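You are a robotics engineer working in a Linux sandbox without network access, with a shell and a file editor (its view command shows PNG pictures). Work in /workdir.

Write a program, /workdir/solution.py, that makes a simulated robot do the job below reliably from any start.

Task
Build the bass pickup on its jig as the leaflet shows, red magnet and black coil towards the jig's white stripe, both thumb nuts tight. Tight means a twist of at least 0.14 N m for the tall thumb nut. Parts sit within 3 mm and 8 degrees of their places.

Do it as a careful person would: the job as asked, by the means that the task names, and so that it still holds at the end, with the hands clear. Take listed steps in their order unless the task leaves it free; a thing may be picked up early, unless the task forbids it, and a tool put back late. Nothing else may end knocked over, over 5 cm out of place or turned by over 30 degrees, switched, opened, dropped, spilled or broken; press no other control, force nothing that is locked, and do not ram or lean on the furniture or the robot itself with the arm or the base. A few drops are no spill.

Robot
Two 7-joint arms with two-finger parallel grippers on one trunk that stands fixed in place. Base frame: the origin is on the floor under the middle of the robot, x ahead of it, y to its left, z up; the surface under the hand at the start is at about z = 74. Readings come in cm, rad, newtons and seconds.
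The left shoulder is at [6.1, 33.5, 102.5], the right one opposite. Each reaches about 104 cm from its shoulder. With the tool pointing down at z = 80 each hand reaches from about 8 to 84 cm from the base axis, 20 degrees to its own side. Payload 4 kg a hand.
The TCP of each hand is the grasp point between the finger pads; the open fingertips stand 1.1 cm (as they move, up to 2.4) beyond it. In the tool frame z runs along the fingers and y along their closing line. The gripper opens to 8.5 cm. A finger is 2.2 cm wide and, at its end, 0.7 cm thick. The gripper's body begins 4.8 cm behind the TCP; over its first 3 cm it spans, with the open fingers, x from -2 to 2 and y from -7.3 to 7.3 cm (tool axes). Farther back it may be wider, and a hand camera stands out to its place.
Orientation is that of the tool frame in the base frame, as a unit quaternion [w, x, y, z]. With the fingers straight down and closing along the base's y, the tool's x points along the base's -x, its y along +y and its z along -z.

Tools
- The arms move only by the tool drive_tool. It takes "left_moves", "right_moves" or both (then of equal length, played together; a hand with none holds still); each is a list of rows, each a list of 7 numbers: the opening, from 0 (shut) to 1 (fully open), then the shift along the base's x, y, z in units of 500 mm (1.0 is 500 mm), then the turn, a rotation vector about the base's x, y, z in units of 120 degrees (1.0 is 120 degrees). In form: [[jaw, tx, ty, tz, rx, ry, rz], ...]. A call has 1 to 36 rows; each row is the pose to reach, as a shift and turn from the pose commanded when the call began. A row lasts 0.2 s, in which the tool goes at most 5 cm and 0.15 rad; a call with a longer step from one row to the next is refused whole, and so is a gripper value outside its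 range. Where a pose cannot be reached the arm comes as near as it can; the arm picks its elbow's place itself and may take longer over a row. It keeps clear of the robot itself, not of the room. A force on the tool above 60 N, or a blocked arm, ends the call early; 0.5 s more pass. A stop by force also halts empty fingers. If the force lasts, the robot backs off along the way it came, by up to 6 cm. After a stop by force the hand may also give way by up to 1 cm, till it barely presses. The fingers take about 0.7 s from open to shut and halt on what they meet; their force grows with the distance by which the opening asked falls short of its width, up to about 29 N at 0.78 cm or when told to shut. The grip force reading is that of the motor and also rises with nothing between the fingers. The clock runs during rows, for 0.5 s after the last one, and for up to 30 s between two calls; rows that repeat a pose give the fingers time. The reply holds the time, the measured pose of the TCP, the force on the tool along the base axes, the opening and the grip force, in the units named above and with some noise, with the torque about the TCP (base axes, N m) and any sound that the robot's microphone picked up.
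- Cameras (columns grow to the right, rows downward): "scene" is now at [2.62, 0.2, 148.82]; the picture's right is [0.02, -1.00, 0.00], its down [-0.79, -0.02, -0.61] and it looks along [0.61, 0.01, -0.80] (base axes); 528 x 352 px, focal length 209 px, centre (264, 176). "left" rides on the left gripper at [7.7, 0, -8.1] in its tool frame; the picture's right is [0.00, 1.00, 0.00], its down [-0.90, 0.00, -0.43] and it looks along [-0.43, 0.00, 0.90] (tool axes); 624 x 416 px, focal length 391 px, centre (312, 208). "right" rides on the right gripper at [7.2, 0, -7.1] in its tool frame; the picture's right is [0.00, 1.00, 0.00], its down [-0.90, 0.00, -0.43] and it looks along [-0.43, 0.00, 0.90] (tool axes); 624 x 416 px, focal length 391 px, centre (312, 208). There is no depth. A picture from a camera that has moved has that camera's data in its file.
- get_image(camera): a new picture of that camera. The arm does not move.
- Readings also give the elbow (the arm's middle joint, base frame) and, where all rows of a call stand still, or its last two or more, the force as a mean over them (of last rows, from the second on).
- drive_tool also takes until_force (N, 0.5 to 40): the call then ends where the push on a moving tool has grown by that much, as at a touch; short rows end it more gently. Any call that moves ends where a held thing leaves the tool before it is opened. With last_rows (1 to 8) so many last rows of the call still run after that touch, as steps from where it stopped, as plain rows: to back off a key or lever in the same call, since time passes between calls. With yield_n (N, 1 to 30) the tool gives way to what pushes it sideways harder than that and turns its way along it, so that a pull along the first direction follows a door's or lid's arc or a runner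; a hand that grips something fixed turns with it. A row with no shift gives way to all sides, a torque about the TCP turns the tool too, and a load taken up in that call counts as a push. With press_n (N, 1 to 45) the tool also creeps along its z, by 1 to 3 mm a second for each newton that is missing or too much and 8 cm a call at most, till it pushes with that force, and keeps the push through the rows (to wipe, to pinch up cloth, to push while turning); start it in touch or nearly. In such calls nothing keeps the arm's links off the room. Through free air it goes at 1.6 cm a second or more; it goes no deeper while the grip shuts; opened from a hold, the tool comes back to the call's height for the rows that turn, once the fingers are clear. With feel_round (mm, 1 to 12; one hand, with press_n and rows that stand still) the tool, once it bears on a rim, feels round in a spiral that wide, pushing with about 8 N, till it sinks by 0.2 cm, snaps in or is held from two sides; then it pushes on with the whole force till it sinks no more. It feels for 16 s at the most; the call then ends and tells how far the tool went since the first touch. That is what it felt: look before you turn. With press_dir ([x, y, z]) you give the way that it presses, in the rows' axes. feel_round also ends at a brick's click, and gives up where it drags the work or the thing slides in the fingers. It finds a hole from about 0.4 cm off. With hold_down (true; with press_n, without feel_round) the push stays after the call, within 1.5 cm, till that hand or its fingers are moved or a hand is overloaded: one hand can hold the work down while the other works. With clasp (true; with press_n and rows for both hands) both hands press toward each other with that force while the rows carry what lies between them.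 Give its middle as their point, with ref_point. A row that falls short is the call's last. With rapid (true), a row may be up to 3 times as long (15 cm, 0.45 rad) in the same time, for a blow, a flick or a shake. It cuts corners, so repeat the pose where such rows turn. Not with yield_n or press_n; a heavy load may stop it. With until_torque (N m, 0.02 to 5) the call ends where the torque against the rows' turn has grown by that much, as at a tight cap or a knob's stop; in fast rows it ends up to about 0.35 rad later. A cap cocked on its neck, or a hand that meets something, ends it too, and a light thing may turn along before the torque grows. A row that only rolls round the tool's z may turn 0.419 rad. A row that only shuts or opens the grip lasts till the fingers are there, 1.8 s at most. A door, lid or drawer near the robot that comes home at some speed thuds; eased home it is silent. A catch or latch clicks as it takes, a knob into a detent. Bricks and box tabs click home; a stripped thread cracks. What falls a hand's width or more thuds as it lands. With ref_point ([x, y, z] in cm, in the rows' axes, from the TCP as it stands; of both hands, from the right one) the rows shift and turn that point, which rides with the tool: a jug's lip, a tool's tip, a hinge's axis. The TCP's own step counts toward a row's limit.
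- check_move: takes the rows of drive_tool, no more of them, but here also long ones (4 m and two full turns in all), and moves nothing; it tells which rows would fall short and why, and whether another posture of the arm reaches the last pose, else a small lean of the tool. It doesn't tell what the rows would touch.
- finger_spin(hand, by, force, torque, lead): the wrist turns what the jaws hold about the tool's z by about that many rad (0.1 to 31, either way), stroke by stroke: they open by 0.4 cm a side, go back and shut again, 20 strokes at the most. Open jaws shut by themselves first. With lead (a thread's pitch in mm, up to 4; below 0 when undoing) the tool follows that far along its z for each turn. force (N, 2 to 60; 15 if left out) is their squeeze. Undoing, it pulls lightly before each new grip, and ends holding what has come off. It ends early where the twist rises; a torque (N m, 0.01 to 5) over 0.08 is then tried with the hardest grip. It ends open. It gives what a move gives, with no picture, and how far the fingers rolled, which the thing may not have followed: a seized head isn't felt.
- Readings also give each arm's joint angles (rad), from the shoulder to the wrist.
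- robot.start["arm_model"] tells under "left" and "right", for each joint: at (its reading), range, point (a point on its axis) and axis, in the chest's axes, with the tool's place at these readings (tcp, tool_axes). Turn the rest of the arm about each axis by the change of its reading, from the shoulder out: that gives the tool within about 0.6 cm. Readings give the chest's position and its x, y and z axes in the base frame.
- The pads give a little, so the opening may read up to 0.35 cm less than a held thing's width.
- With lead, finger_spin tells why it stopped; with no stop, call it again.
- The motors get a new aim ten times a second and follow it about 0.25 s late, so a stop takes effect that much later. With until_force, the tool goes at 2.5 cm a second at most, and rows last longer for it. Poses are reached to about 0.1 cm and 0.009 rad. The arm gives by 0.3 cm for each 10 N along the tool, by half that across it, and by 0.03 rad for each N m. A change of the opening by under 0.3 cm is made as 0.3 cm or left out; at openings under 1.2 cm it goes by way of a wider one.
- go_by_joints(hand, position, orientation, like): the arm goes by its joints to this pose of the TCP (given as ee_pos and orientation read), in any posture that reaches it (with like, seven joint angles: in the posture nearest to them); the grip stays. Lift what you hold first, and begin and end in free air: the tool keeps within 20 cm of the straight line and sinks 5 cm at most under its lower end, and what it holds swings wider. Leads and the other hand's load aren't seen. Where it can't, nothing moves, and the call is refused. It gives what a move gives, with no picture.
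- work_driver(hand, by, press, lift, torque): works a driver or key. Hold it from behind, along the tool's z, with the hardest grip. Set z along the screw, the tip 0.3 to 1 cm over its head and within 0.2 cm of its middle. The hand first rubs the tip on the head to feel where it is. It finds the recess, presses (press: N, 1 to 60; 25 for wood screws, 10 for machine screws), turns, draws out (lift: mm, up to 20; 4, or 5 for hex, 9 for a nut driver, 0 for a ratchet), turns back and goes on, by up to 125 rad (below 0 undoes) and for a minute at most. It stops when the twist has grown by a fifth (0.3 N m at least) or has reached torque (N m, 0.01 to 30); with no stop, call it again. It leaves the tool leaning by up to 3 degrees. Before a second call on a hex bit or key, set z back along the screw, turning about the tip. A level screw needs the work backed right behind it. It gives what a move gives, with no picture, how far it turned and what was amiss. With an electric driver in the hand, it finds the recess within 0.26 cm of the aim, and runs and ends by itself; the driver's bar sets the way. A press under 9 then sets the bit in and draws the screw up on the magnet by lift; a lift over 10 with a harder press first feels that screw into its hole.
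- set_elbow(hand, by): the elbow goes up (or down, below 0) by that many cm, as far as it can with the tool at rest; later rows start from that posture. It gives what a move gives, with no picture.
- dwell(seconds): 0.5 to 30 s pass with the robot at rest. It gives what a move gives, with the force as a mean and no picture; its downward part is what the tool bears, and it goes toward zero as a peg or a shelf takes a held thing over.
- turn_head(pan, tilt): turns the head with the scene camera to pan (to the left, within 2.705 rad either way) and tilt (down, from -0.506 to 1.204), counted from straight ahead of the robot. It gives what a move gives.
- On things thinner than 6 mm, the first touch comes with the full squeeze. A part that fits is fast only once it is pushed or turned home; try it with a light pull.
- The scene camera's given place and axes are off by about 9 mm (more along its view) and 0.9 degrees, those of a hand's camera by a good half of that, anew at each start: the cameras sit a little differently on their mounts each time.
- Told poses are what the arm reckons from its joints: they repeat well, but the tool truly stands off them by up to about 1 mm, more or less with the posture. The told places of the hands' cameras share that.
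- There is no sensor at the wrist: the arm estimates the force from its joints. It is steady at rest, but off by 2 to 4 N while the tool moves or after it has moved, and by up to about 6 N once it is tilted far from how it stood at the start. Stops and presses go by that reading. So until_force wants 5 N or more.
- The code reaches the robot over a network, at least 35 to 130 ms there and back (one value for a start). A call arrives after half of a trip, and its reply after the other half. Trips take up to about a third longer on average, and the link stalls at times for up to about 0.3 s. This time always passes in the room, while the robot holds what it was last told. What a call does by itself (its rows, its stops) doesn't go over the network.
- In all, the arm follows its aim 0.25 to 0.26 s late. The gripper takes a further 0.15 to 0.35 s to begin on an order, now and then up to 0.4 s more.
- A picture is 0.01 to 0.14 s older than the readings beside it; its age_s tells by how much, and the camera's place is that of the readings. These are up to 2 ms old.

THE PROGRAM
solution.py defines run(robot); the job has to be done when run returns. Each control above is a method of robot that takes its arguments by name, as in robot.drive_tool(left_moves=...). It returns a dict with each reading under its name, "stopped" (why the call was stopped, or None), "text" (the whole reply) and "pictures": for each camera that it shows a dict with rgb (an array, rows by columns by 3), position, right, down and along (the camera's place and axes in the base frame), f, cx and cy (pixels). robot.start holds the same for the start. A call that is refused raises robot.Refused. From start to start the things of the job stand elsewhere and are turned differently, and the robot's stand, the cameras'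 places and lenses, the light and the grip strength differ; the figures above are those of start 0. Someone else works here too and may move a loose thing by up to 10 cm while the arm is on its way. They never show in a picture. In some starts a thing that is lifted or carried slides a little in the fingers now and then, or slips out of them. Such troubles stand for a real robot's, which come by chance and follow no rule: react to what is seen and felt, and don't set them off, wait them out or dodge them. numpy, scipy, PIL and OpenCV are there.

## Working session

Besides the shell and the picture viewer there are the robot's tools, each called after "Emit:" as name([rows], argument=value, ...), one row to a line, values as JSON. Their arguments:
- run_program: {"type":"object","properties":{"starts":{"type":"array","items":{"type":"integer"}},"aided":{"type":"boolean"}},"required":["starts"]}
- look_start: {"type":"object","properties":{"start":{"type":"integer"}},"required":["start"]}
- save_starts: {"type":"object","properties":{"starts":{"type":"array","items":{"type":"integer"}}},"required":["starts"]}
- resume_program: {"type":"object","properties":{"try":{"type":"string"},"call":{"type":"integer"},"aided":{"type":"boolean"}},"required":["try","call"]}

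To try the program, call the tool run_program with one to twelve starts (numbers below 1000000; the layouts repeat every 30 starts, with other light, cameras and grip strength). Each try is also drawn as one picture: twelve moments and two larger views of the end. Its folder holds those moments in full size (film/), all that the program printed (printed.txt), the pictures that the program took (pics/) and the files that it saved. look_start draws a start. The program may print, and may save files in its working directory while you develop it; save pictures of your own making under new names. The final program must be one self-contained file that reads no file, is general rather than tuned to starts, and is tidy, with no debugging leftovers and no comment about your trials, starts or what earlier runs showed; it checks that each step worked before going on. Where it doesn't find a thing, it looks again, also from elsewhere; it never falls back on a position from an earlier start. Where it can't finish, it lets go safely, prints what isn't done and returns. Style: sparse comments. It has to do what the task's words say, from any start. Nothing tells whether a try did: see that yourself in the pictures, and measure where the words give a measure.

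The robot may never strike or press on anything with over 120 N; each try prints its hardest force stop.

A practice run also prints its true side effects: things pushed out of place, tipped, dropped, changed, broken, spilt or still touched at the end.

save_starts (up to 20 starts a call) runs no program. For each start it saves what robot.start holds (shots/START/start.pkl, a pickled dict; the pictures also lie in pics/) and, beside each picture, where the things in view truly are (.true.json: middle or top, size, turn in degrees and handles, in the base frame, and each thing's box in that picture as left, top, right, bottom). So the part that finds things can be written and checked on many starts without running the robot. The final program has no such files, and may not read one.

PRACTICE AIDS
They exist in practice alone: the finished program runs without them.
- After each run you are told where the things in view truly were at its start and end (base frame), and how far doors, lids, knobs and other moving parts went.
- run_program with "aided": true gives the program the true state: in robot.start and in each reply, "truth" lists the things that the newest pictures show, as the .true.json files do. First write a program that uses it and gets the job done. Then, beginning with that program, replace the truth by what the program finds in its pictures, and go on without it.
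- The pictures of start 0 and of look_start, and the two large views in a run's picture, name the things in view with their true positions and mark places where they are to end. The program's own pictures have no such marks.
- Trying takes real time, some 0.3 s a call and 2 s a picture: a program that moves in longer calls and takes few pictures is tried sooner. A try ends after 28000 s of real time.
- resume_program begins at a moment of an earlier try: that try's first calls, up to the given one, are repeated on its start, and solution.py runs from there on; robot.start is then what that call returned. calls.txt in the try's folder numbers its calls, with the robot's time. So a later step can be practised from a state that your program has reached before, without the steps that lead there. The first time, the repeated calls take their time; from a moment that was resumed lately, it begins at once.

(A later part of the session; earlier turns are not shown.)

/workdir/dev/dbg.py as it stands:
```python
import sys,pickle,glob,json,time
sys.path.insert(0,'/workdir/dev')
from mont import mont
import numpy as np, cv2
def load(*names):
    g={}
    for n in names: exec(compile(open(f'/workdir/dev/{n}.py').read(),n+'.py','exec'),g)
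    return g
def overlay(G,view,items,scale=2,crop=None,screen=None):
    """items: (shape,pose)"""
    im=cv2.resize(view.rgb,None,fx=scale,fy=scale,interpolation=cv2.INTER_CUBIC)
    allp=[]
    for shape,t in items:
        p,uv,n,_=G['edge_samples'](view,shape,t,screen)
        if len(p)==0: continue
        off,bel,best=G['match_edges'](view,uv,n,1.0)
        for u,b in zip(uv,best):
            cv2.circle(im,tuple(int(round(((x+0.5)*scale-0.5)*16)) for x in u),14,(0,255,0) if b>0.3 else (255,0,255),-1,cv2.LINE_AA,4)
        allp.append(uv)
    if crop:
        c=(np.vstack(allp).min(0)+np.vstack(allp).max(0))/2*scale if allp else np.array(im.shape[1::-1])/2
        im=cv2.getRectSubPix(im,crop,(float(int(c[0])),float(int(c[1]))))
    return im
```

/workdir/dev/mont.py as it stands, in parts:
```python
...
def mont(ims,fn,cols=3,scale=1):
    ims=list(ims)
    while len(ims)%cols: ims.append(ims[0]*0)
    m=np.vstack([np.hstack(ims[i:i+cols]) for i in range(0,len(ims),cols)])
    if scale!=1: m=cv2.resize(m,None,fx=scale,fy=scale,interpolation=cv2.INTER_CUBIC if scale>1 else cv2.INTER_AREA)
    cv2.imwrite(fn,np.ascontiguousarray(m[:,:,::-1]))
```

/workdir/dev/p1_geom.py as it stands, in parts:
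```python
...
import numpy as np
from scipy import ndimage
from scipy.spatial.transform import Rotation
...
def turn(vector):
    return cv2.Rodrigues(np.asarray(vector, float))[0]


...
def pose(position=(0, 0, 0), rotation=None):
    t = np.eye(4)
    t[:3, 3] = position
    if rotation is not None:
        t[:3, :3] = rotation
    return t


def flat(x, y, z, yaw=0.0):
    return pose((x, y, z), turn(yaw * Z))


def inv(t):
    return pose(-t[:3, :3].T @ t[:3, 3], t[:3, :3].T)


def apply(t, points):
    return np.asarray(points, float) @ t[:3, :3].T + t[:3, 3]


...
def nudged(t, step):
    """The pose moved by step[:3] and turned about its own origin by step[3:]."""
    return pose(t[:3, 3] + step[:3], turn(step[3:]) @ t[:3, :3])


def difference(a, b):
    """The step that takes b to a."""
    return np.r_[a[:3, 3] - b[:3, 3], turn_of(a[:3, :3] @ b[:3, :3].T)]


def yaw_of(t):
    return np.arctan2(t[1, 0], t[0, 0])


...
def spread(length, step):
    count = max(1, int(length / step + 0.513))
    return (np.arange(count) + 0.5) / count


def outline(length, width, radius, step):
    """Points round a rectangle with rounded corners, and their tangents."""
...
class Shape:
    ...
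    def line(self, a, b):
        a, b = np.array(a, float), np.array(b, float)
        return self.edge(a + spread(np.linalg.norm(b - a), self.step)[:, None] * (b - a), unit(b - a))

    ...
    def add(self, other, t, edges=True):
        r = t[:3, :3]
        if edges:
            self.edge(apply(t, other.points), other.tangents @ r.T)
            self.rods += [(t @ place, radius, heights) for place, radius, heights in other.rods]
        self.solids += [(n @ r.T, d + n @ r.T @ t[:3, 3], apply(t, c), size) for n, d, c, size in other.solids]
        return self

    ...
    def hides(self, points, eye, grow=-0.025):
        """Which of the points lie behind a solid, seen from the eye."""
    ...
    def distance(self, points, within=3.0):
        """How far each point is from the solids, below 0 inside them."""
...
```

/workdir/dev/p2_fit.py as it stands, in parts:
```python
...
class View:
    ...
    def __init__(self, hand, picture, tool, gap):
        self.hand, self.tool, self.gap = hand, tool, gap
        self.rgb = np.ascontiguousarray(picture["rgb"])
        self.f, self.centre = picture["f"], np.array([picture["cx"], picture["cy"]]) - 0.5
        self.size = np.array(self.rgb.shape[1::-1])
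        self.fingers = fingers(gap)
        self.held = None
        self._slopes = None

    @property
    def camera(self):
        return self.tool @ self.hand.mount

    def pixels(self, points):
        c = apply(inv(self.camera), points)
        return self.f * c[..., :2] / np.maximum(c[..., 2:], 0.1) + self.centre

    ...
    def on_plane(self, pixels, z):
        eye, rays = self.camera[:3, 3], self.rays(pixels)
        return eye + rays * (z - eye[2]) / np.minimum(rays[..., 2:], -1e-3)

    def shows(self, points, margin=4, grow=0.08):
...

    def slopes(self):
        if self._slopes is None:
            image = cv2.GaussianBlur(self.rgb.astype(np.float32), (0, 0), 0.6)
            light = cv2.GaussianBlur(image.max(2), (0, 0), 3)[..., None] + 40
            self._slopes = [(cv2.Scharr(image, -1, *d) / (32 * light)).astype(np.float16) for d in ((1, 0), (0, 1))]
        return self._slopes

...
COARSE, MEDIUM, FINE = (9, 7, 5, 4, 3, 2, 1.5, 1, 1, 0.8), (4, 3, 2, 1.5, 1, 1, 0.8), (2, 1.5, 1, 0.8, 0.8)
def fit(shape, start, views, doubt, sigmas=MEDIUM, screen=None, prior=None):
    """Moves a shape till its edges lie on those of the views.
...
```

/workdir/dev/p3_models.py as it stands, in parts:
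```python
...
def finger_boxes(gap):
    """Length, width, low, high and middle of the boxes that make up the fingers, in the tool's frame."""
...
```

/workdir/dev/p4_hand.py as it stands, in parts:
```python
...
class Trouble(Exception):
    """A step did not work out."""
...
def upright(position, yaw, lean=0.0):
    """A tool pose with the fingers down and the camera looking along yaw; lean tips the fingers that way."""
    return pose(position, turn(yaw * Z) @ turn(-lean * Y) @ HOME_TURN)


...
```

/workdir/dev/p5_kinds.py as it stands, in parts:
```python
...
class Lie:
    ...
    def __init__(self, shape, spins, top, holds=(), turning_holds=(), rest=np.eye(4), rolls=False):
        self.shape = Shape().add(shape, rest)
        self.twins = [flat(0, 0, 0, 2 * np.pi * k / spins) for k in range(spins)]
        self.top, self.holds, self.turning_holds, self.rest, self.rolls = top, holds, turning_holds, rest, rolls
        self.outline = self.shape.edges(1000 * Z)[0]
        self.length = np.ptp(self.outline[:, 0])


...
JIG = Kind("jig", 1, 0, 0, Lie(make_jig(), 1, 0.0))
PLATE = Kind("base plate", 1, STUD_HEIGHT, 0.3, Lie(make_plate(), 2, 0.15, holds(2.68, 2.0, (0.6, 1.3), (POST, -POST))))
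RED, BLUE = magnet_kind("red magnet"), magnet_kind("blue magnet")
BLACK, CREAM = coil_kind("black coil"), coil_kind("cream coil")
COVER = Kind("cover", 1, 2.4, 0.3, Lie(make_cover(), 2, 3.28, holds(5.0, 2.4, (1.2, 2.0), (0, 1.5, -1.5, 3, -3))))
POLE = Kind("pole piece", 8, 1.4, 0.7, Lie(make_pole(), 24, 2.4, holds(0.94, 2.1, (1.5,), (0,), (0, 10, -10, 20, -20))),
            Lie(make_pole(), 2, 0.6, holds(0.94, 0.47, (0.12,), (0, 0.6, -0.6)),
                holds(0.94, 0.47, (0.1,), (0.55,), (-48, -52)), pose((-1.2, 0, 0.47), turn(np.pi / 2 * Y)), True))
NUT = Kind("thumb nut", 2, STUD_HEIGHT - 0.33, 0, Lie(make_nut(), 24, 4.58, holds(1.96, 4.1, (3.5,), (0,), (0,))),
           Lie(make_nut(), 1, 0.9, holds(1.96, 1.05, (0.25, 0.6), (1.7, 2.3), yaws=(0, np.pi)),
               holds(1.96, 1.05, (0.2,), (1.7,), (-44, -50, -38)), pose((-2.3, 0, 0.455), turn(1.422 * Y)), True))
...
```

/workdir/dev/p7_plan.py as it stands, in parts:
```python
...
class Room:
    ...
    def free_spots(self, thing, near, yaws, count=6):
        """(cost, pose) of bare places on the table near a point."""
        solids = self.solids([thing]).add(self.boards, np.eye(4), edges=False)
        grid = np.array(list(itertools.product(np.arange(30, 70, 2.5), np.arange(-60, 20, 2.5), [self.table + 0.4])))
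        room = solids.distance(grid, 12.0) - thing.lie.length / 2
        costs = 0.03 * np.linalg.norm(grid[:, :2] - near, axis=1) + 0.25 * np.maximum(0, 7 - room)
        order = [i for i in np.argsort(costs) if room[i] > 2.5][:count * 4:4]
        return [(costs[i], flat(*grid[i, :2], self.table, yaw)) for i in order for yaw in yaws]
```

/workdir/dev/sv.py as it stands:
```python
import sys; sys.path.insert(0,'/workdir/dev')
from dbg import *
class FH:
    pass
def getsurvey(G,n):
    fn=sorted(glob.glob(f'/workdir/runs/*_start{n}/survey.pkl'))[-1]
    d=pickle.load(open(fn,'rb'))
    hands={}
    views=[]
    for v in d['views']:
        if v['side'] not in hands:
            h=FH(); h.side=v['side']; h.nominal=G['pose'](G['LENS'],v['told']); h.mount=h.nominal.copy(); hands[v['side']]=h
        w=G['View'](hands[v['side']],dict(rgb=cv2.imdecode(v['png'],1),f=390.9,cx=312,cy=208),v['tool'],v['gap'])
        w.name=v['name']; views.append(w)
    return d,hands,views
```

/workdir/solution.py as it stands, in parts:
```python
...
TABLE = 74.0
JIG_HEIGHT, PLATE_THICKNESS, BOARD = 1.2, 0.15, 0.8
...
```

```bash
cd /workdir; cat > dev/p6_find.py <<'E'


# ---------------------------------------------------------------- finding things

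SCALE = 7.0


class Chart:
    """A view redrawn as seen from straight above on a level plane, with its edges by direction."""

    def __init__(self, view, z, middle=None, reach=30.0):
        corners = view.on_plane(np.array([(0, 0), (0, 1), (1, 0), (1, 1)]) * view.size, z)[:, :2]
        middle = view.on_plane(view.centre, z)[:2] if middle is None else middle[:2]
        self.low = np.maximum(corners.min(0), middle - reach)
        size = np.maximum((np.minimum(corners.max(0), middle + reach) - self.low) * SCALE, 2).astype(int)
        self.view, self.z = view, z
        points = self.point(np.stack(np.meshgrid(np.arange(size[0]), np.arange(size[1])), -1))
        shrink = view.f / (view.camera[2, 3] - z) / SCALE
        image = view.redraw(points, 0.4 * shrink)
        light = cv2.GaussianBlur(image[..., :3].max(2), (0, 0), 2)[..., None] + 40
        gx, gy = (cv2.Scharr(image[..., :3], -1, *d) / (32 * light) for d in ((1, 0), (0, 1)))
        edges = np.dstack([(gx * gx - gy * gy).sum(2), (2 * gx * gy).sum(2)])
        strength = np.sqrt(np.linalg.norm(edges, axis=2, keepdims=True)) + 1e-6
        valid = cv2.erode(image[..., 3], np.ones((3, 3), np.uint8))[..., None] > 250
        self.edges = (valid * edges / (strength ** 2 + 0.035 ** 2)).astype(np.float32)

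    def point(self, cells):
        xy = self.low + cells / SCALE
        return np.concatenate([xy, np.full_like(xy[..., :1], self.z)], -1)

    def scan(self, lie, yaws, count, least):
        """The best (score, point, yaw) at which the outline of a lie fits the edges."""
        best = np.full(self.edges.shape[:2], -1.0, np.float32)
        turned = np.zeros_like(best)
        half = int(lie.radius * SCALE) + 2
        padded = cv2.copyMakeBorder(self.edges, *[half] * 4, cv2.BORDER_CONSTANT)
        for yaw in yaws:
            cells = (lie.plan @ turn(yaw * Z).T)[:, :2] * SCALE + half
            doubled = 2 * (lie.plan_normals + yaw)
            pattern = np.zeros((2 * half + 1, 2 * half + 1, 2), np.float32)
            for corner in itertools.product((0, 1), repeat=2):
                cell = np.floor(cells).astype(int) + corner
                share = np.prod(1 - np.abs(cells - cell), axis=1, keepdims=True) / len(cells)
                np.add.at(pattern, (cell[:, 1], cell[:, 0]), share * np.column_stack([np.cos(doubled), np.sin(doubled)]))
            score = cv2.matchTemplate(padded, pattern, cv2.TM_CCORR)
            turned[score > best] = yaw
            best = np.maximum(best, score)
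        rows, columns = np.nonzero((best == ndimage.maximum_filter(best, int(1.2 * SCALE))) & (best > least))
        found = [(best[r, c], self.point(np.array([c, r], float)), turned[r, c]) for r, c in zip(rows, columns)]
        return sorted(found, key=lambda item: -item[0])[:count]


def all_yaws(lie):
    period = 2 * np.pi / len(lie.twins)
    return period * spread(period, min(0.36 / lie.radius, 0.26))


def calibrate(hand, views, jig):
    """Finds how the camera sits on the hand from several views of the jig, and returns the jig's pose."""
    lie = JIG.upright
    for first in (True, False):
        fits = []
        for view in views:
            start = jig
            if first:
                found = Chart(view, jig[2, 3], jig[:3, 3], 14).scan(lie, yaw_of(jig) + np.array([-0.025, 0, 0.025]), 1, 0.1)
                if not found:
                    continue
                start = flat(*found[0][1], found[0][2])
            result = fit(lie.shape, start, [view], (0.5, 0.5, 0.8, 0.03, 0.03, 0.03), COARSE if first else FINE)
            if result.score > 0.25:
                fits.append((view, inv(view.camera) @ result.pose, np.linalg.inv(np.linalg.cholesky(
                    result.covariance + np.diag(np.square([0.02] * 3 + [0.001] * 3))))))
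        if len(fits) < 3:
            raise Trouble(f"the {hand.side} camera saw too little of the jig")

        def errors(x):
            mount, t = nudged(hand.nominal, x[:6]), flat(*x[6:])
            return np.concatenate([weight @ difference(view.tool @ mount @ seen, t) for view, seen, weight in fits]
                                  + [x[:3] / 0.6, x[3:6] / 0.01, [(x[8] - TABLE - JIG_HEIGHT) / 0.06]])

        x = optimize.least_squares(errors, np.r_[np.zeros(6), jig[:3, 3], yaw_of(jig)], loss="soft_l1", f_scale=2).x
        hand.mount, jig = nudged(hand.nominal, x[:6]), flat(*x[6:])
    return jig
E
python3 - <<'E'
s=open('/workdir/dev/p1_geom.py').read()
s=s.replace("from scipy import ndimage","from scipy import ndimage, optimize")
open('/workdir/dev/p1_geom.py','w').write(s)
s=open('/workdir/dev/p2_fit.py').read()
s=s.replace('''        self._slopes = None

    @property''','''        self._slopes = self._open = None

    @property''')
s=s.replace('''    def slopes(self):''','''    def redraw(self, points, blur=0.0):
        """The colours at a grid of points, and as a fourth channel whether they are in sight."""
        if self._open is None:
            self._open = np.full(self.rgb.shape[:2], 255, np.uint8)
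            for length, width, low, high, at in finger_boxes(self.gap):
                corners = itertools.product(at[0] + np.array([-0.5, 0.5]) * (length + 0.2),
                                            at[1] + np.array([-0.5, 0.5]) * (width + 0.2), (low, high + 0.1))
                hull = cv2.convexHull(self.pixels(apply(self.tool, list(corners))).astype(np.int32))
                cv2.fillConvexPoly(self._open, hull, 0)
        image = np.dstack([self.rgb, self._open]).astype(np.float32)
        if blur > 0.3:
            image = cv2.GaussianBlur(image, (0, 0), blur)
        return cv2.remap(image, self.pixels(points).astype(np.float32), None, cv2.INTER_LINEAR)

    def slopes(self):''')
open('/workdir/dev/p2_fit.py','w').write(s)
s=open('/workdir/dev/p5_kinds.py').read()
s=s.replace('''        self.outline = self.shape.edges(1000 * Z)[0]
        self.length = np.ptp(self.outline[:, 0])
''','''        self.outline, tangents = self.shape.edges(1000 * Z)
        self.radius = np.linalg.norm(self.outline[:, :2], axis=1).max()
        seen = ~self.shape.hides(self.outline, 1000 * Z) & (np.abs(tangents[:, 2]) < 0.7)
        seen &= np.abs(self.outline[:, 2] - top) < 0.7
        self.plan, self.plan_normals = self.outline[seen], np.arctan2(tangents[seen, 0], -tangents[seen, 1])
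''')
open('/workdir/dev/p5_kinds.py','w').write(s)
s=open('/workdir/dev/p7_plan.py').read()
s=s.replace("thing.lie.length / 2","thing.lie.radius")
open('/workdir/dev/p7_plan.py','w').write(s)
E
cat > /tmp/a.py <<'E'
import sys; sys.path.insert(0,'/workdir/dev')
from sv import *
G=load('p1_geom','p2_fit','p3_models','p4_hand','p5_kinds','p6_find'); globals().update({k:v for k,v in G.items() if not k.startswith('__')})
np.set_printoptions(precision=3,suppress=True,linewidth=150)
out={}
for n in (0,1,2,3,5,6,9,11,14,15):
    d,hands,views=getsurvey(G,n)
    t0=time.time()
    c=[]
    for v in views:
        if v.name=='survey' and v.hand.side=='right':
            c+=Chart(v,75.2).scan(JIG.upright,all_yaws(JIG.upright),2,0.1)
    c.sort(key=lambda x:-x[0])
    print(n,d['jig'],'t%.1f'%(time.time()-t0),[(round(float(s),2),p[:2].round(1).tolist(),round(float(np.degrees(y)))) for s,p,y in c[:5]])
    jig=flat(*c[0][1],c[0][2])
    for side,h in hands.items():
        t0=time.time()
        vs=[v for v in views if v.hand is h and v.shows(apply(jig,JIG.upright.plan)).mean()>0.6]
        j=calibrate(h,vs,jig)
        print('   ',side,len(vs),j[:3,3]-d['jig'],'%.2f'%(np.degrees(yaw_of(j))+90),difference(h.mount,h.nominal),'t%.1f'%(time.time()-t0),
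          [ (lambda f:(difference(f.pose,j)[:2].round(2).tolist(),round(float(f.score),2)))(fit(JIG.upright.shape,j,[v],(.2,.2,.001,.0001,.0001,.01),FINE)) for v in vs])
        out[n,side]=h.mount
    out[n,'jig']=j
pickle.dump(out,open('/tmp/cal.pkl','wb'))
E
python3 /tmp/a.py
```

```text
0 [66.6 -6.  75.2] t11.2 [(0.68, [66.5, -7.0], 269), (0.58, [88.4, -13.4], 270), (0.57, [61.3, -31.0], 269), (0.56, [66.5, -9.2], 269), (0.56, [88.4, -14.4], 270)]
    left 5 [ 0.015  0.068 -0.035] 0.03 [ 0.145 -0.187 -0.275 -0.004  0.    -0.004] t0.6 [([-0.02, -0.0], 0.77), ([0.01, -0.01], 0.72), ([-0.0, -0.01], 0.69), ([0.01, -0.01], 0.72), ([-0.01, 0.01], 0.71)]
    right 5 [-0.028  0.021 -0.024] 0.04 [ 0.444  0.05  -1.241  0.006  0.005 -0.006] t0.6 [([-0.0, 0.01], 0.75), ([-0.0, 0.0], 0.75), ([0.01, -0.01], 0.75), ([-0.0, 0.0], 0.73), ([-0.0, 0.0], 0.76)]
1 [ 56.6 -11.   75.2] t11.2 [(0.72, [57.0, -10.8], 270), (0.6, [55.2, -36.1], 274), (0.59, [55.1, -37.1], 272), (0.55, [55.1, -37.0], 93), (0.55, [55.2, -36.1], 93)]
    left 5 [-0.028  0.035 -0.038] -0.06 [-0.095 -0.395 -0.404 -0.    -0.008  0.003] t0.6 [([0.0, -0.01], 0.71), ([-0.0, -0.01], 0.66), ([-0.0, 0.01], 0.72), ([0.01, -0.0], 0.72), ([-0.01, 0.0], 0.73)]
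    right 5 [-0.033 -0.018 -0.039] -0.04 [-0.353  0.004  0.929 -0.    -0.006 -0.002] t0.6 [([-0.01, 0.03], 0.69), ([0.01, 0.0], 0.62), ([-0.0, -0.02], 0.69), ([-0.0, -0.01], 0.69), ([0.0, -0.0], 0.7)]
2 [66.6 -6.  75.2] t11.2 [(0.83, [66.8, -5.9], 270), (0.63, [61.4, -27.5], 270), (0.62, [61.4, -27.6], 270), (0.61, [61.2, -27.4], 270), (0.59, [61.1, -27.5], 270)]
    left 5 [-0.019  0.03  -0.037] -0.13 [ 0.135 -0.194 -0.169  0.006  0.007  0.003] t0.6 [([-0.01, -0.0], 0.78), ([-0.01, -0.01], 0.71), ([0.01, 0.02], 0.7), ([0.0, -0.01], 0.71), ([-0.0, -0.01], 0.72)]
    right 5 [0.029 0.06  0.014] 0.00 [-0.057 -0.16   0.106 -0.002 -0.006 -0.   ] t0.6 [([0.02, -0.0], 0.73), ([-0.01, 0.02], 0.74), ([0.0, 0.0], 0.71), ([-0.01, -0.0], 0.72), ([0.0, -0.01], 0.74)]
3 [ 61.6 -11.   75.2] t11.8 [(0.84, [61.2, -11.2], 270), (0.65, [61.2, -11.2], 270), (0.63, [55.5, -32.6], 270), (0.63, [55.5, -32.6], 270), (0.6, [61.2, -9.4], 270)]
    left 5 [-0.037  0.022 -0.   ] 0.03 [-0.441 -0.303  0.277 -0.006 -0.002 -0.   ] t0.6 [([-0.01, -0.01], 0.74), ([0.02, -0.0], 0.76), ([0.01, -0.01], 0.7), ([0.0, 0.01], 0.73), ([-0.02, -0.01], 0.71)]
    right 5 [-0.042  0.025 -0.018] 0.11 [ 0.345 -0.286  0.253 -0.003 -0.003  0.001] t0.6 [([0.01, 0.0], 0.71), ([-0.01, -0.0], 0.75), ([0.01, -0.02], 0.74), ([-0.01, 0.03], 0.69), ([-0.01, 0.01], 0.72)]
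5 [56.6 -6.  75.2] t11.1 [(0.76, [56.4, -6.6], 270), (0.58, [56.7, -6.7], 270), (0.58, [50.2, -29.8], 267), (0.57, [50.0, -30.4], 267), (0.49, [50.9, -30.4], 267)]
    left 5 [-0.074 -0.125 -0.011] -0.03 [-0.075  0.207  0.188  0.002 -0.002  0.011] t0.6 [([-0.0, -0.03], 0.74), ([-0.01, -0.0], 0.62), ([0.0, -0.01], 0.7), ([0.01, 0.03], 0.7), ([-0.02, 0.03], 0.72)]
    right 5 [-0.098  0.038 -0.071] 0.03 [ 0.121 -0.015 -0.393  0.004 -0.001  0.012] t0.6 [([-0.01, 0.03], 0.68), ([0.0, -0.01], 0.65), ([-0.0, -0.01], 0.71), ([-0.0, -0.02], 0.7), ([0.01, 0.0], 0.75)]
6 [66.6 -6.  75.2] t11.5 [(0.8, [65.9, -5.6], 270), (0.59, [60.9, -27.7], 269), (0.58, [61.3, -27.5], 90), (0.57, [60.9, -27.1], 269), (0.56, [65.9, -7.9], 269)]
    left 5 [-0.032 -0.003 -0.018] -0.13 [-0.054 -0.127  0.063  0.003  0.002  0.005] t0.6 [([-0.02, -0.0], 0.77), ([0.01, -0.02], 0.71), ([-0.01, 0.0], 0.71), ([0.01, -0.01], 0.71), ([-0.01, 0.01], 0.71)]
    right 4 [-0.05  -0.016 -0.029] -0.09 [ 0.403  0.413 -0.15  -0.003  0.012 -0.004] t0.6 [([0.0, -0.0], 0.74), ([0.0, 0.01], 0.7), ([-0.0, -0.01], 0.69), ([0.0, 0.0], 0.72)]
9 [61.6 -6.  75.2] t16.9 [(0.74, [61.4, -5.9], 270), (0.63, [55.9, -27.7], 270), (0.61, [56.0, -27.0], 270), (0.6, [61.9, -5.9], 270), (0.57, [56.7, -27.0], 270)]
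    left 5 [-0.044 -0.005 -0.035] 0.05 [-0.43  -0.016  0.631 -0.006 -0.001 -0.008] t1.3 [([-0.02, -0.01], 0.66), ([0.01, 0.0], 0.74), ([-0.01, -0.01], 0.66), ([0.01, 0.01], 0.7), ([-0.02, 0.01], 0.71)]
    right 5 [-0.052 -0.041 -0.013] -0.04 [-0.521 -0.196  0.823 -0.001  0.006 -0.001] t1.4 [([-0.04, 0.04], 0.73), ([0.02, -0.02], 0.81), ([0.02, -0.0], 0.71), ([-0.01, 0.0], 0.71), ([-0.01, -0.01], 0.74)]
11 [ 66.6 -11.   75.2] t18.2 [(0.73, [66.4, -10.8], 270), (0.6, [61.0, -32.6], 270), (0.58, [60.4, -32.6], 270), (0.58, [61.1, -31.8], 90), (0.56, [75.8, -32.6], 91)]
    left 5 [-0.117  0.02  -0.041] 0.06 [ 0.022  0.036  0.513 -0.003  0.008 -0.003] t1.0 [([-0.02, -0.01], 0.71), ([-0.01, 0.0], 0.73), ([-0.01, 0.0], 0.65), ([0.01, -0.03], 0.72), ([0.0, 0.01], 0.7)]
    right 5 [-0.07   0.067 -0.051] 0.13 [ 0.173  0.049 -0.384 -0.007  0.003  0.001] t0.7 [([-0.0, 0.02], 0.71), ([-0.0, 0.02], 0.71), ([-0.01, -0.01], 0.68), ([-0.01, -0.02], 0.7), ([0.01, -0.01], 0.72)]
14 [ 61.6 -11.   75.2] t16.2 [(0.77, [62.0, -11.7], 270), (0.62, [55.0, -33.7], 265), (0.6, [61.9, -11.8], 270), (0.6, [55.2, -34.3], 265), (0.58, [62.0, -13.9], 269)]
    left 5 [0.02  0.073 0.029] 0.10 [ 0.145 -0.22   0.229  0.002 -0.003  0.001] t0.9 [([-0.01, -0.01], 0.69), ([0.02, -0.01], 0.75), ([-0.0, 0.0], 0.7), ([-0.0, 0.01], 0.7), ([-0.01, -0.01], 0.69)]
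    right 5 [ 0.037  0.078 -0.081] -0.24 [-0.274 -0.589 -0.19   0.003 -0.    -0.003] t0.8 [([0.03, 0.02], 0.72), ([-0.03, -0.0], 0.79), ([-0.02, -0.02], 0.69), ([0.0, -0.01], 0.71), ([0.01, 0.01], 0.72)]
15 [ 61.6 -11.   75.2] t18.5 [(0.75, [61.4, -11.4], 270), (0.64, [55.7, -33.0], 270), (0.58, [55.9, -32.0], 270), (0.58, [61.1, -11.3], 270), (0.56, [61.4, -15.4], 270)]
    left 5 [-0.055  0.051 -0.015] 0.12 [-0.034  0.051  0.731 -0.001  0.002  0.001] t1.1 [([-0.02, -0.03], 0.71), ([0.01, 0.0], 0.73), ([-0.0, 0.02], 0.67), ([0.0, -0.0], 0.69), ([-0.01, -0.0], 0.71)]
    right 5 [-0.073  0.03  -0.047] 0.01 [ 0.625  0.08  -0.536 -0.    -0.006  0.008] t1.1 [([-0.02, 0.03], 0.7), ([0.0, -0.01], 0.66), ([0.0, -0.01], 0.7), ([-0.01, -0.01], 0.7), ([0.0, 0.0], 0.71)]
```

```bash
cd /workdir; python3 - <<'E'
s=open('dev/p6_find.py').read()
a=s.index('    def scan('); b=s.index('def calibrate')
s=s[:a].rstrip()+'''


def scan(charts, lie, count, least, yaws=None):
    """For each chart the best (score, chart, point, yaw) at which the outline of a lie fits its edges."""
    if yaws is None:
        period = 2 * np.pi / len(lie.twins)
        yaws = period * spread(period, min(0.36 / lie.radius, 0.26))
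    size = np.max([chart.edges.shape[1:] for chart in charts], axis=0)
    size = [fft.next_fast_len(int(max(n, 2 * lie.radius * SCALE) + 8), True) for n in size]
    spectra = fft.rfft2(np.array([np.pad(chart.edges, [(0, 0), *((0, a - b) for a, b in zip(size, chart.edges.shape[1:]))])
                                  for chart in charts]))
    best = np.full((len(charts), *size), -1, np.float32)
    turned = np.zeros_like(best)
    for yaw in yaws:
        cells = -(lie.plan @ turn(yaw * Z).T)[:, :2] * SCALE
        pattern = np.zeros((2, *size), np.float32)
        for corner, (k, wave) in itertools.product(itertools.product((0, 1), repeat=2), enumerate((np.cos, np.sin))):
            cell = np.floor(cells).astype(int) + corner
            share = np.prod(1 - np.abs(cells - cell), axis=1) / len(cells)
            np.add.at(pattern[k], (cell[:, 1], cell[:, 0]), share * wave(2 * (lie.plan_normals + yaw)))
        pattern = fft.rfft2(pattern)
        for spectrum, top, way in zip(spectra, best, turned):
            score = fft.irfft2(spectrum[0] * pattern[0] + spectrum[1] * pattern[1], size)
            way[score > top] = yaw
            np.maximum(top, score, out=top)
    found = []
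    for chart, top, way in zip(charts, best, turned):
        rows, columns = np.nonzero((top == cv2.dilate(top, np.ones((11, 11), np.uint8))) & (top > least))
        for k in np.argsort(-top[rows, columns])[:count]:
            r, c = rows[k], columns[k]
            found.append((top[r, c], chart, chart.point(np.array([c, r], float)), way[r, c]))
    return sorted(found, key=lambda item: -item[0])


'''+s[b:]
s=s.replace('''        self.edges = (valid * edges / (strength ** 2 + 0.035 ** 2)).astype(np.float32)
''','''        edges = (valid * edges / (strength ** 2 + 0.045 ** 2)).astype(np.float32)
        self.edges = np.moveaxis(valid * (edges - cv2.GaussianBlur(edges, (0, 0), 3.5)), 2, 0)
''')
s=s.replace('''                found = Chart(view, jig[2, 3], jig[:3, 3], 14).scan(lie, yaw_of(jig) + np.array([-0.025, 0, 0.025]), 1, 0.1)
''','''                found = scan([Chart(view, jig[2, 3], jig[:3, 3], 14)], lie, 1, 0.1, yaw_of(jig) + np.array([-0.025, 0, 0.025]))
''').replace("flat(*found[0][1], found[0][2])","flat(*found[0][2], found[0][3])")
open('dev/p6_find.py','w').write(s)
s=open('dev/p1_geom.py').read()
s=s.replace("from scipy import ndimage, optimize","from scipy import fft, ndimage, optimize")
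open('dev/p1_geom.py','w').write(s)
s=open('dev/p5_kinds.py').read()
s=s.replace('''-tangents[seen, 1])
''','''-tangents[seen, 1])
        across = np.arange(-9, 9.1, 0.15 if self.radius < 4 else 0.4)
        grid = np.array(list(itertools.product(across, across, [top - 0.1])))
        depth = -self.shape.distance(grid)
        self.face = grid[depth > 0.6 * min(depth.max(), 0.4)] + 0.1 * Z
''')
open('dev/p5_kinds.py','w').write(s)
E
cat > /tmp/a.py <<'E'
import sys; sys.path.insert(0,'/workdir/dev')
from sv import *
G=load('p1_geom','p2_fit','p3_models','p4_hand','p5_kinds','p6_find'); globals().update({k:v for k,v in G.items() if not k.startswith('__')})
np.set_printoptions(precision=2,suppress=True,linewidth=170)
cal=pickle.load(open('/tmp/cal.pkl','rb'))
L={'jig':JIG.upright,'plate':PLATE.upright,'magnet':RED.upright,'coil':BLACK.upright,'cover':COVER.upright,'pole':POLE.upright,'lpole':POLE.lies[1],'nut':NUT.lies[1]}
print({k:(len(l.plan),len(l.face)) for k,l in L.items()})
rows={k:[] for k in L}
for n in (0,1,2,3,5,6,9,11,14,15):
    d,hands,views=getsurvey(G,n)
    for s,h in hands.items(): h.mount=cal[n,s]
    views=[v for v in views if v.name=='survey']
    t0=time.time()
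    for k,lie in L.items():
        charts=[Chart(v,(75.2 if k=='jig' else 74.3)+lie.top) for v in views]
        c=scan(charts,lie,14 if 'pole' in k else 4,0.1)
        if k=='jig': tr=[dict(centre=d['jig'])]
        else: tr=[t for t in d['truth'] if k.replace('lpole','pole') in t['name'] and 'board' not in t['name'] and 'cage' not in t['name'] and (('pole' not in k) or (t['tilt']>45)==(k=='lpole'))]
        used=set(); good=[]
        for t in tr:
            m=[i for i,x in enumerate(c) if np.linalg.norm(x[2][:2]-t['centre'][:2])<(0.8 if k!='jig' else 0.8)]
            used|=set(m); good.append(c[m[0]][0] if m else 0)
        bad=[x[0] for i,x in enumerate(c) if i not in used and all(np.linalg.norm(x[2][:2]-t['centre'][:2])>2.5 for t in tr)]
        rows[k].append((n,np.sort(good)[:3],np.array(bad[:3]),int(sum(b>min(good+[1]) for b in bad))))
    print(n,'t%.1f'%(time.time()-t0),end='; ')
for k in rows:
    print('\n',k)
    for r in rows[k]: print('   ',*r)
E
python3 /tmp/a.py
```

```text
{'jig': (314, 840), 'plate': (150, 432), 'magnet': (58, 343), 'coil': (154, 136), 'cover': (264, 312), 'pole': (16, 21), 'lpole': (40, 39), 'nut': (62, 80)}
0 t10.8; 1 t9.5; 2 t8.6; 3 t8.9; 5 t7.7; 6 t6.7; 9 t9.0; 11 t7.2; 14 t9.7; 15 t8.2; 
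 jig
    0 [0.45] [0.32 0.31 0.31] 0
    1 [0.46] [0.3  0.3  0.27] 0
    2 [0.46] [0.32 0.31 0.31] 0
    3 [0.5] [0.33 0.33 0.31] 0
    5 [0.44] [0.31 0.29 0.28] 0
    6 [0.45] [0.32 0.32 0.31] 0
    9 [0.49] [0.34 0.33 0.31] 0
    11 [0.45] [0.34 0.33 0.31] 0
    14 [0.48] [0.34 0.34 0.3 ] 0
    15 [0.5] [0.35 0.33 0.3 ] 0

 plate
    0 [0.58] [0.32 0.29 0.29] 0
    1 [0.54] [0.3  0.28 0.27] 0
    2 [0.47] [0.3  0.29 0.28] 0
    3 [0.57] [0.34 0.31 0.31] 0
    5 [0.46] [0.31 0.3  0.29] 0
    6 [0.47] [0.35 0.33 0.31] 0
    9 [0.43] [0.33 0.33 0.32] 0
    11 [0.42] [0.29 0.29 0.29] 0
    14 [0.45] [0.34 0.34 0.33] 0
    15 [0.56] [0.34 0.32 0.32] 0

 magnet
    0 [0.47 0.48] [0.5  0.49 0.48] 3
    1 [0.49 0.51] [0.51 0.51 0.51] 5
    2 [0.46 0.53] [0.5  0.48 0.45] 2
    3 [0.48 0.5 ] [0.53 0.51 0.49] 5
    5 [0.42 0.47] [0.51 0.48 0.48] 17
    6 [0.43 0.47] [0.5  0.47 0.46] 10
    9 [0.5  0.51] [0.52 0.48 0.48] 1
    11 [0.51 0.52] [0.52 0.5  0.49] 1
    14 [0.46 0.46] [0.52 0.48 0.47] 5
    15 [0.51 0.56] [0.49 0.49 0.49] 0

 coil
    0 [0.6  0.71] [0.43 0.41 0.31] 0
    1 [0.56 0.69] [0.32 0.25 0.25] 0
    2 [0.66 0.66] [0.4  0.3  0.29] 0
    3 [0.63 0.67] [0.3  0.3  0.28] 0
    5 [0.66 0.69] [0.28 0.28 0.27] 0
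    6 [0.63 0.71] [0.43 0.37 0.32] 0
    9 [0.61 0.67] [0.41 0.4  0.28] 0
    11 [0.62 0.64] [0.42 0.37 0.36] 0
    14 [0.48 0.68] [0.45 0.33 0.31] 0
    15 [0.48 0.65] [0.41 0.27 0.27] 0

 cover
    0 [0.68] [0.39 0.36 0.33] 0
    1 [0.63] [0.38 0.37 0.27] 0
    2 [0.66] [0.36 0.36 0.28] 0
    3 [0.73] [0.37 0.36 0.3 ] 0
    5 [0.71] [0.4  0.36 0.24] 0
    6 [0.67] [0.4  0.36 0.35] 0
    9 [0.75] [0.38 0.38 0.22] 0
    11 [0.71] [0.41 0.39 0.34] 0
    14 [0.66] [0.35 0.35 0.32] 0
    15 [0.69] [0.38 0.38 0.37] 0

 pole
    0 [0.82 0.85 0.87] [0.91 0.91 0.9 ] 38
    1 [0.89 0.9  0.9 ] [0.91 0.9  0.9 ] 6
    2 [0.83 0.85 0.87] [0.91 0.91 0.91] 41
    3 [0.87 0.88 0.88] [0.91 0.91 0.91] 22
    5 [0.85 0.85 0.85] [0.91 0.9  0.9 ] 31
    6 [0.87 0.88 0.88] [0.9 0.9 0.9] 28
    9 [0.88 0.88 0.9 ] [0.91 0.9  0.9 ] 18
    11 [0.86 0.86 0.89] [0.9 0.9 0.9] 28
    14 [0.89 0.91 0.91] [0.91 0.9  0.9 ] 14
    15 [0.86 0.89 0.89] [0.91 0.91 0.9 ] 23

 lpole
    0 [] [0.57 0.54 0.54] 0
    1 [] [0.59 0.59 0.53] 0
    2 [] [0.54 0.53 0.53] 0
    3 [] [0.59 0.56 0.56] 0
    5 [] [0.59 0.58 0.56] 0
    6 [0.53] [0.54 0.53 0.52] 1
    9 [0.54] [0.56 0.54 0.54] 4
    11 [] [0.55 0.55 0.54] 0
    14 [] [0.56 0.55 0.54] 0
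    15 [] [0.62 0.54 0.53] 0

 nut
    0 [0.32 0.36] [0.4  0.38 0.38] 26
    1 [0.31 0.34] [0.39 0.39 0.39] 32
    2 [0.37 0.48] [0.4  0.36 0.35] 1
    3 [0.33 0.42] [0.38 0.38 0.37] 20
    5 [0.   0.36] [0.4 0.4 0.4] 47
    6 [0.35 0.4 ] [0.38 0.37 0.36] 10
    9 [0.37 0.43] [0.38 0.37 0.36] 1
    11 [0.33 0.33] [0.42 0.42 0.42] 21
    14 [0.   0.36] [0.38 0.38 0.37] 44
    15 [0.33 0.43] [0.41 0.4  0.38] 21
```

```bash
cd /workdir; cat > /tmp/a.py <<'E'
import sys; sys.path.insert(0,'/workdir/dev')
from sv import *
G=load('p1_geom','p2_fit','p3_models','p4_hand','p5_kinds','p6_find'); globals().update({k:v for k,v in G.items() if not k.startswith('__')})
np.set_printoptions(precision=2,suppress=True,linewidth=170)
cal=pickle.load(open('/tmp/cal.pkl','rb'))
def grey(v):
    p=v.rgb[:300:4,::4].reshape(-1,3).astype(float)+1
    l=np.log(p); m=(np.abs(l[:,0]-l[:,2])<0.2)&(p[:,1]>40)&(p[:,1]<200)
    return np.median(p[m],0)
F={}; ims=[]; nuts=[]; poles=[]
for n in (0,1,2,3,5,6,9,11,14,15):
    d,hands,views=getsurvey(G,n)
    for s,h in hands.items(): h.mount=cal[n,s]
    print(n,[grey(v).tolist() for v in views[:18:5]])
    for t in d['truth']+[dict(name='jig',centre=d['jig']+(1.5,2,0),size=[0,0,0],tilt=0,yaw=0)]:
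        c=np.array(t['centre'],float)
        if t['tilt']<45: c[2]+=t['size'][2]/2
        if 'plate' in t['name']: c[2]-=3
        if 'board' in t['name']: c[2]=74.8
        first=True
        for v in views:
            if not v.shows(c[None],15)[0]: continue
            uv=v.pixels(c); col=cv2.getRectSubPix(v.rgb,(3,3),tuple(map(float,uv))).reshape(-1,3).mean(0)/grey(v)
            nm=t['name']+('L' if t['tilt']>45 and 'pole' in t['name'] else '')
            F.setdefault(nm,[]).append(col)
            crop=cv2.getRectSubPix(v.rgb,(64,64),tuple(map(float,uv)))
            if nm=='pole pieceL': ims.append(crop)
            if 'thumb' in nm and v.name=='survey': nuts.append(crop)
            if nm=='pole piece' and v.name=='survey': poles.append((col[1],crop))
for k,f in F.items():
    f=np.array(f); l=np.log(f+.02)
    print('%-22s'%k,len(f),'G',np.percentile(f[:,1],[1,10,50,90,99]),'r-g',np.percentile(l[:,0]-l[:,1],[1,10,50,90,99]),'g-b',np.percentile(l[:,1]-l[:,2],[1,10,50,90,99]))
poles.sort(key=lambda x:x[0])
mont(ims[:12]+[ims[0]*0]*(12-len(ims[:12]))+nuts[:24]+[p[1] for p in poles[:12]],'/tmp/c.png',12,2)
E
python3 /tmp/a.py
```

```text
0 [[167.0, 169.0, 160.0], [169.0, 171.0, 160.0], [145.0, 144.0, 137.0], [155.0, 155.0, 150.0]]
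1 [[162.0, 168.0, 161.0], [170.0, 176.0, 169.0], [142.0, 146.0, 142.0], [141.0, 145.0, 143.0]]
2 [[161.0, 168.0, 170.0], [182.0, 189.0, 191.0], [127.0, 137.0, 139.0], [128.0, 139.0, 142.0]]
3 [[158.0, 162.0, 156.0], [153.0, 156.0, 148.0], [163.0, 161.0, 153.0], [160.0, 159.0, 153.0]]
5 [[161.0, 165.0, 161.0], [177.0, 182.0, 177.0], [134.0, 136.0, 128.0], [142.0, 144.0, 137.0]]
6 [[153.0, 157.0, 158.0], [151.0, 155.0, 156.0], [160.0, 147.0, 132.0], [135.0, 125.0, 112.0]]
9 [[152.0, 167.0, 182.0], [162.0, 177.0, 192.0], [119.0, 125.0, 131.0], [126.0, 133.0, 141.0]]
11 [[168.0, 163.0, 145.0], [149.0, 144.0, 128.0], [139.0, 138.0, 123.0], [141.0, 141.0, 128.0]]
14 [[146.0, 152.0, 150.0], [154.0, 159.0, 156.0], [126.0, 134.0, 136.0], [136.0, 145.0, 149.0]]
15 [[151.0, 148.0, 142.0], [152.0, 149.0, 143.0], [156.0, 148.0, 137.0], [154.0, 148.0, 139.0]]
brass base plate       55 G [0.57 0.93 1.34 1.68 1.86] r-g [-0.02  0.    0.17  0.34  0.39] g-b [-0.08 -0.01  1.11  1.31  1.39]
red bar magnet         41 G [0.55 0.68 0.77 0.93 1.11] r-g [0.34 0.57 0.76 0.91 0.99] g-b [0.01 0.02 0.05 0.09 0.11]
black coil             58 G [0.45 0.5  0.7  1.11 1.33] r-g [0.   0.01 0.04 0.09 0.09] g-b [-0.05 -0.04 -0.02  0.02  0.03]
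pole piece             395 G [0.99 1.28 1.57 1.77 1.92] r-g [-0.05 -0.01  0.03  0.07  0.09] g-b [-0.11 -0.06 -0.02  0.04  0.07]
cream coil             70 G [1.36 1.54 1.67 1.81 1.95] r-g [-0.06 -0.03  0.02  0.06  0.09] g-b [-0.08 -0.05  0.01  0.1   0.22]
pickup cover           30 G [0.47 0.52 0.74 1.09 1.18] r-g [0.   0.01 0.02 0.04 0.04] g-b [-0.05 -0.04 -0.03 -0.02 -0.01]
tall thumb nut         97 G [0.69 0.97 1.32 1.61 1.8 ] r-g [-0.03  0.04  0.17  0.34  0.4 ] g-b [0.15 0.22 0.81 1.24 1.4 ]
burnt valve            13 G [1.5  1.51 1.67 1.75 1.78] r-g [-0.02 -0.01  0.02  0.04  0.08] g-b [-0.07 -0.04 -0.02  0.01  0.06]
cover board            38 G [0.75 1.06 1.25 1.41 1.55] r-g [0.04 0.12 0.16 0.22 0.36] g-b [0.07 0.19 0.24 0.28 1.25]
valve holding block    6 G [0.26 0.33 0.45 0.61 0.64] r-g [0.27 0.31 0.36 0.4  0.43] g-b [0.34 0.39 0.48 0.55 0.6 ]
blue bar magnet        56 G [0.68 0.91 1.1  1.21 1.3 ] r-g [-0.41 -0.38 -0.26 -0.21 -0.19] g-b [-0.6  -0.53 -0.43 -0.3  -0.14]
pole piece board       39 G [0.79 0.9  1.21 1.36 1.43] r-g [0.12 0.13 0.18 0.23 0.25] g-b [0.12 0.17 0.23 0.29 0.37]
jig                    95 G [0.58 0.68 0.91 1.2  1.8 ] r-g [-0.02  0.18  0.31  0.44  0.46] g-b [-0.1   0.06  0.13  0.25  1.39]
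pole pieceL            11 G [1.07 1.13 1.49 1.84 1.89] r-g [0.03 0.03 0.06 0.09 0.09] g-b [-0.01 -0.01  0.04  0.08  0.08]
```

View /tmp/c.png

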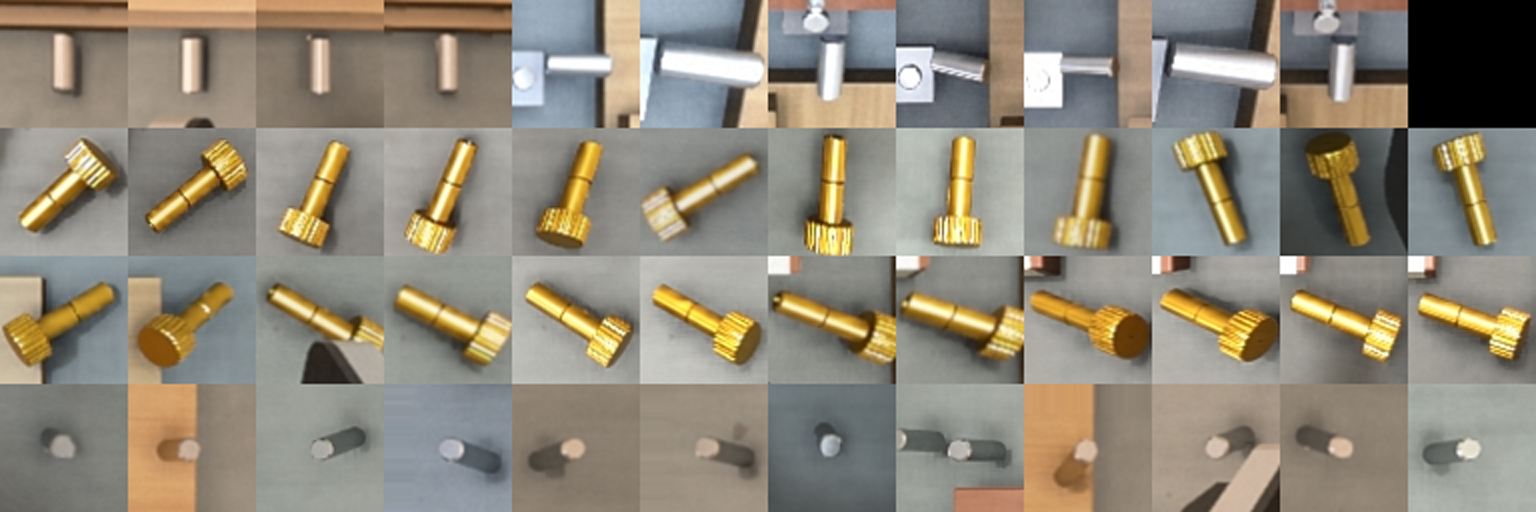

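```bash
cd /workdir; cat > /tmp/a.py <<'E'
import sys; sys.path.insert(0,'/workdir/dev')
from sv import *
G=load('p1_geom','p2_fit','p3_models','p4_hand','p5_kinds','p6_find'); globals().update({k:v for k,v in G.items() if not k.startswith('__')})
cal=pickle.load(open('/tmp/cal.pkl','rb'))
ims=[]
for n,name in ((3,'pole piece board'),(3,'cover board')):
  d,hands,views=getsurvey(G,n)
  for s,h in hands.items(): h.mount=cal[n,s]
  t=[t for t in d['truth'] if t['name']==name][0]; print(t)
  T=flat(*t['centre'][:2],0,np.radians(t['yaw']))
  for z in (74.8,75.6):
    xs=np.arange(-13,13,1/30)
    g=apply(T,np.dstack([*np.meshgrid(xs,-xs),np.full((len(xs),)*2,z)]))
    st=np.array([v.redraw(g) for v in views])
    a=np.where(st[...,3:]>250,st[...,:3],np.nan)
    im=np.nan_to_num(np.nanmedian(a,0)).astype(np.uint8)
    for k in range(-12,13):
        p=int((k+13)*30); cv2.line(im,(p,0),(p,8),(255,0,0)); cv2.line(im,(0,p),(8,p),(255,0,0))
    ims.append(im)
mont(ims,'/tmp/c.png',2)
E
python3 /tmp/a.py 2>&1 | grep -v -i warn
```

```text
{'name': 'pole piece board', 'centre': [63.6, -32.5, 74.8], 'size': [17.0, 23.0, 1.7], 'yaw': -90.0, 'tilt': 0, 'foot_top_z': [74.0, 75.7]}
{'name': 'cover board', 'centre': [64.9, 11.9, 74.7], 'size': [19.0, 24.0, 1.5], 'yaw': -88.0, 'tilt': 0, 'foot_top_z': [74.0, 75.5]}
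```

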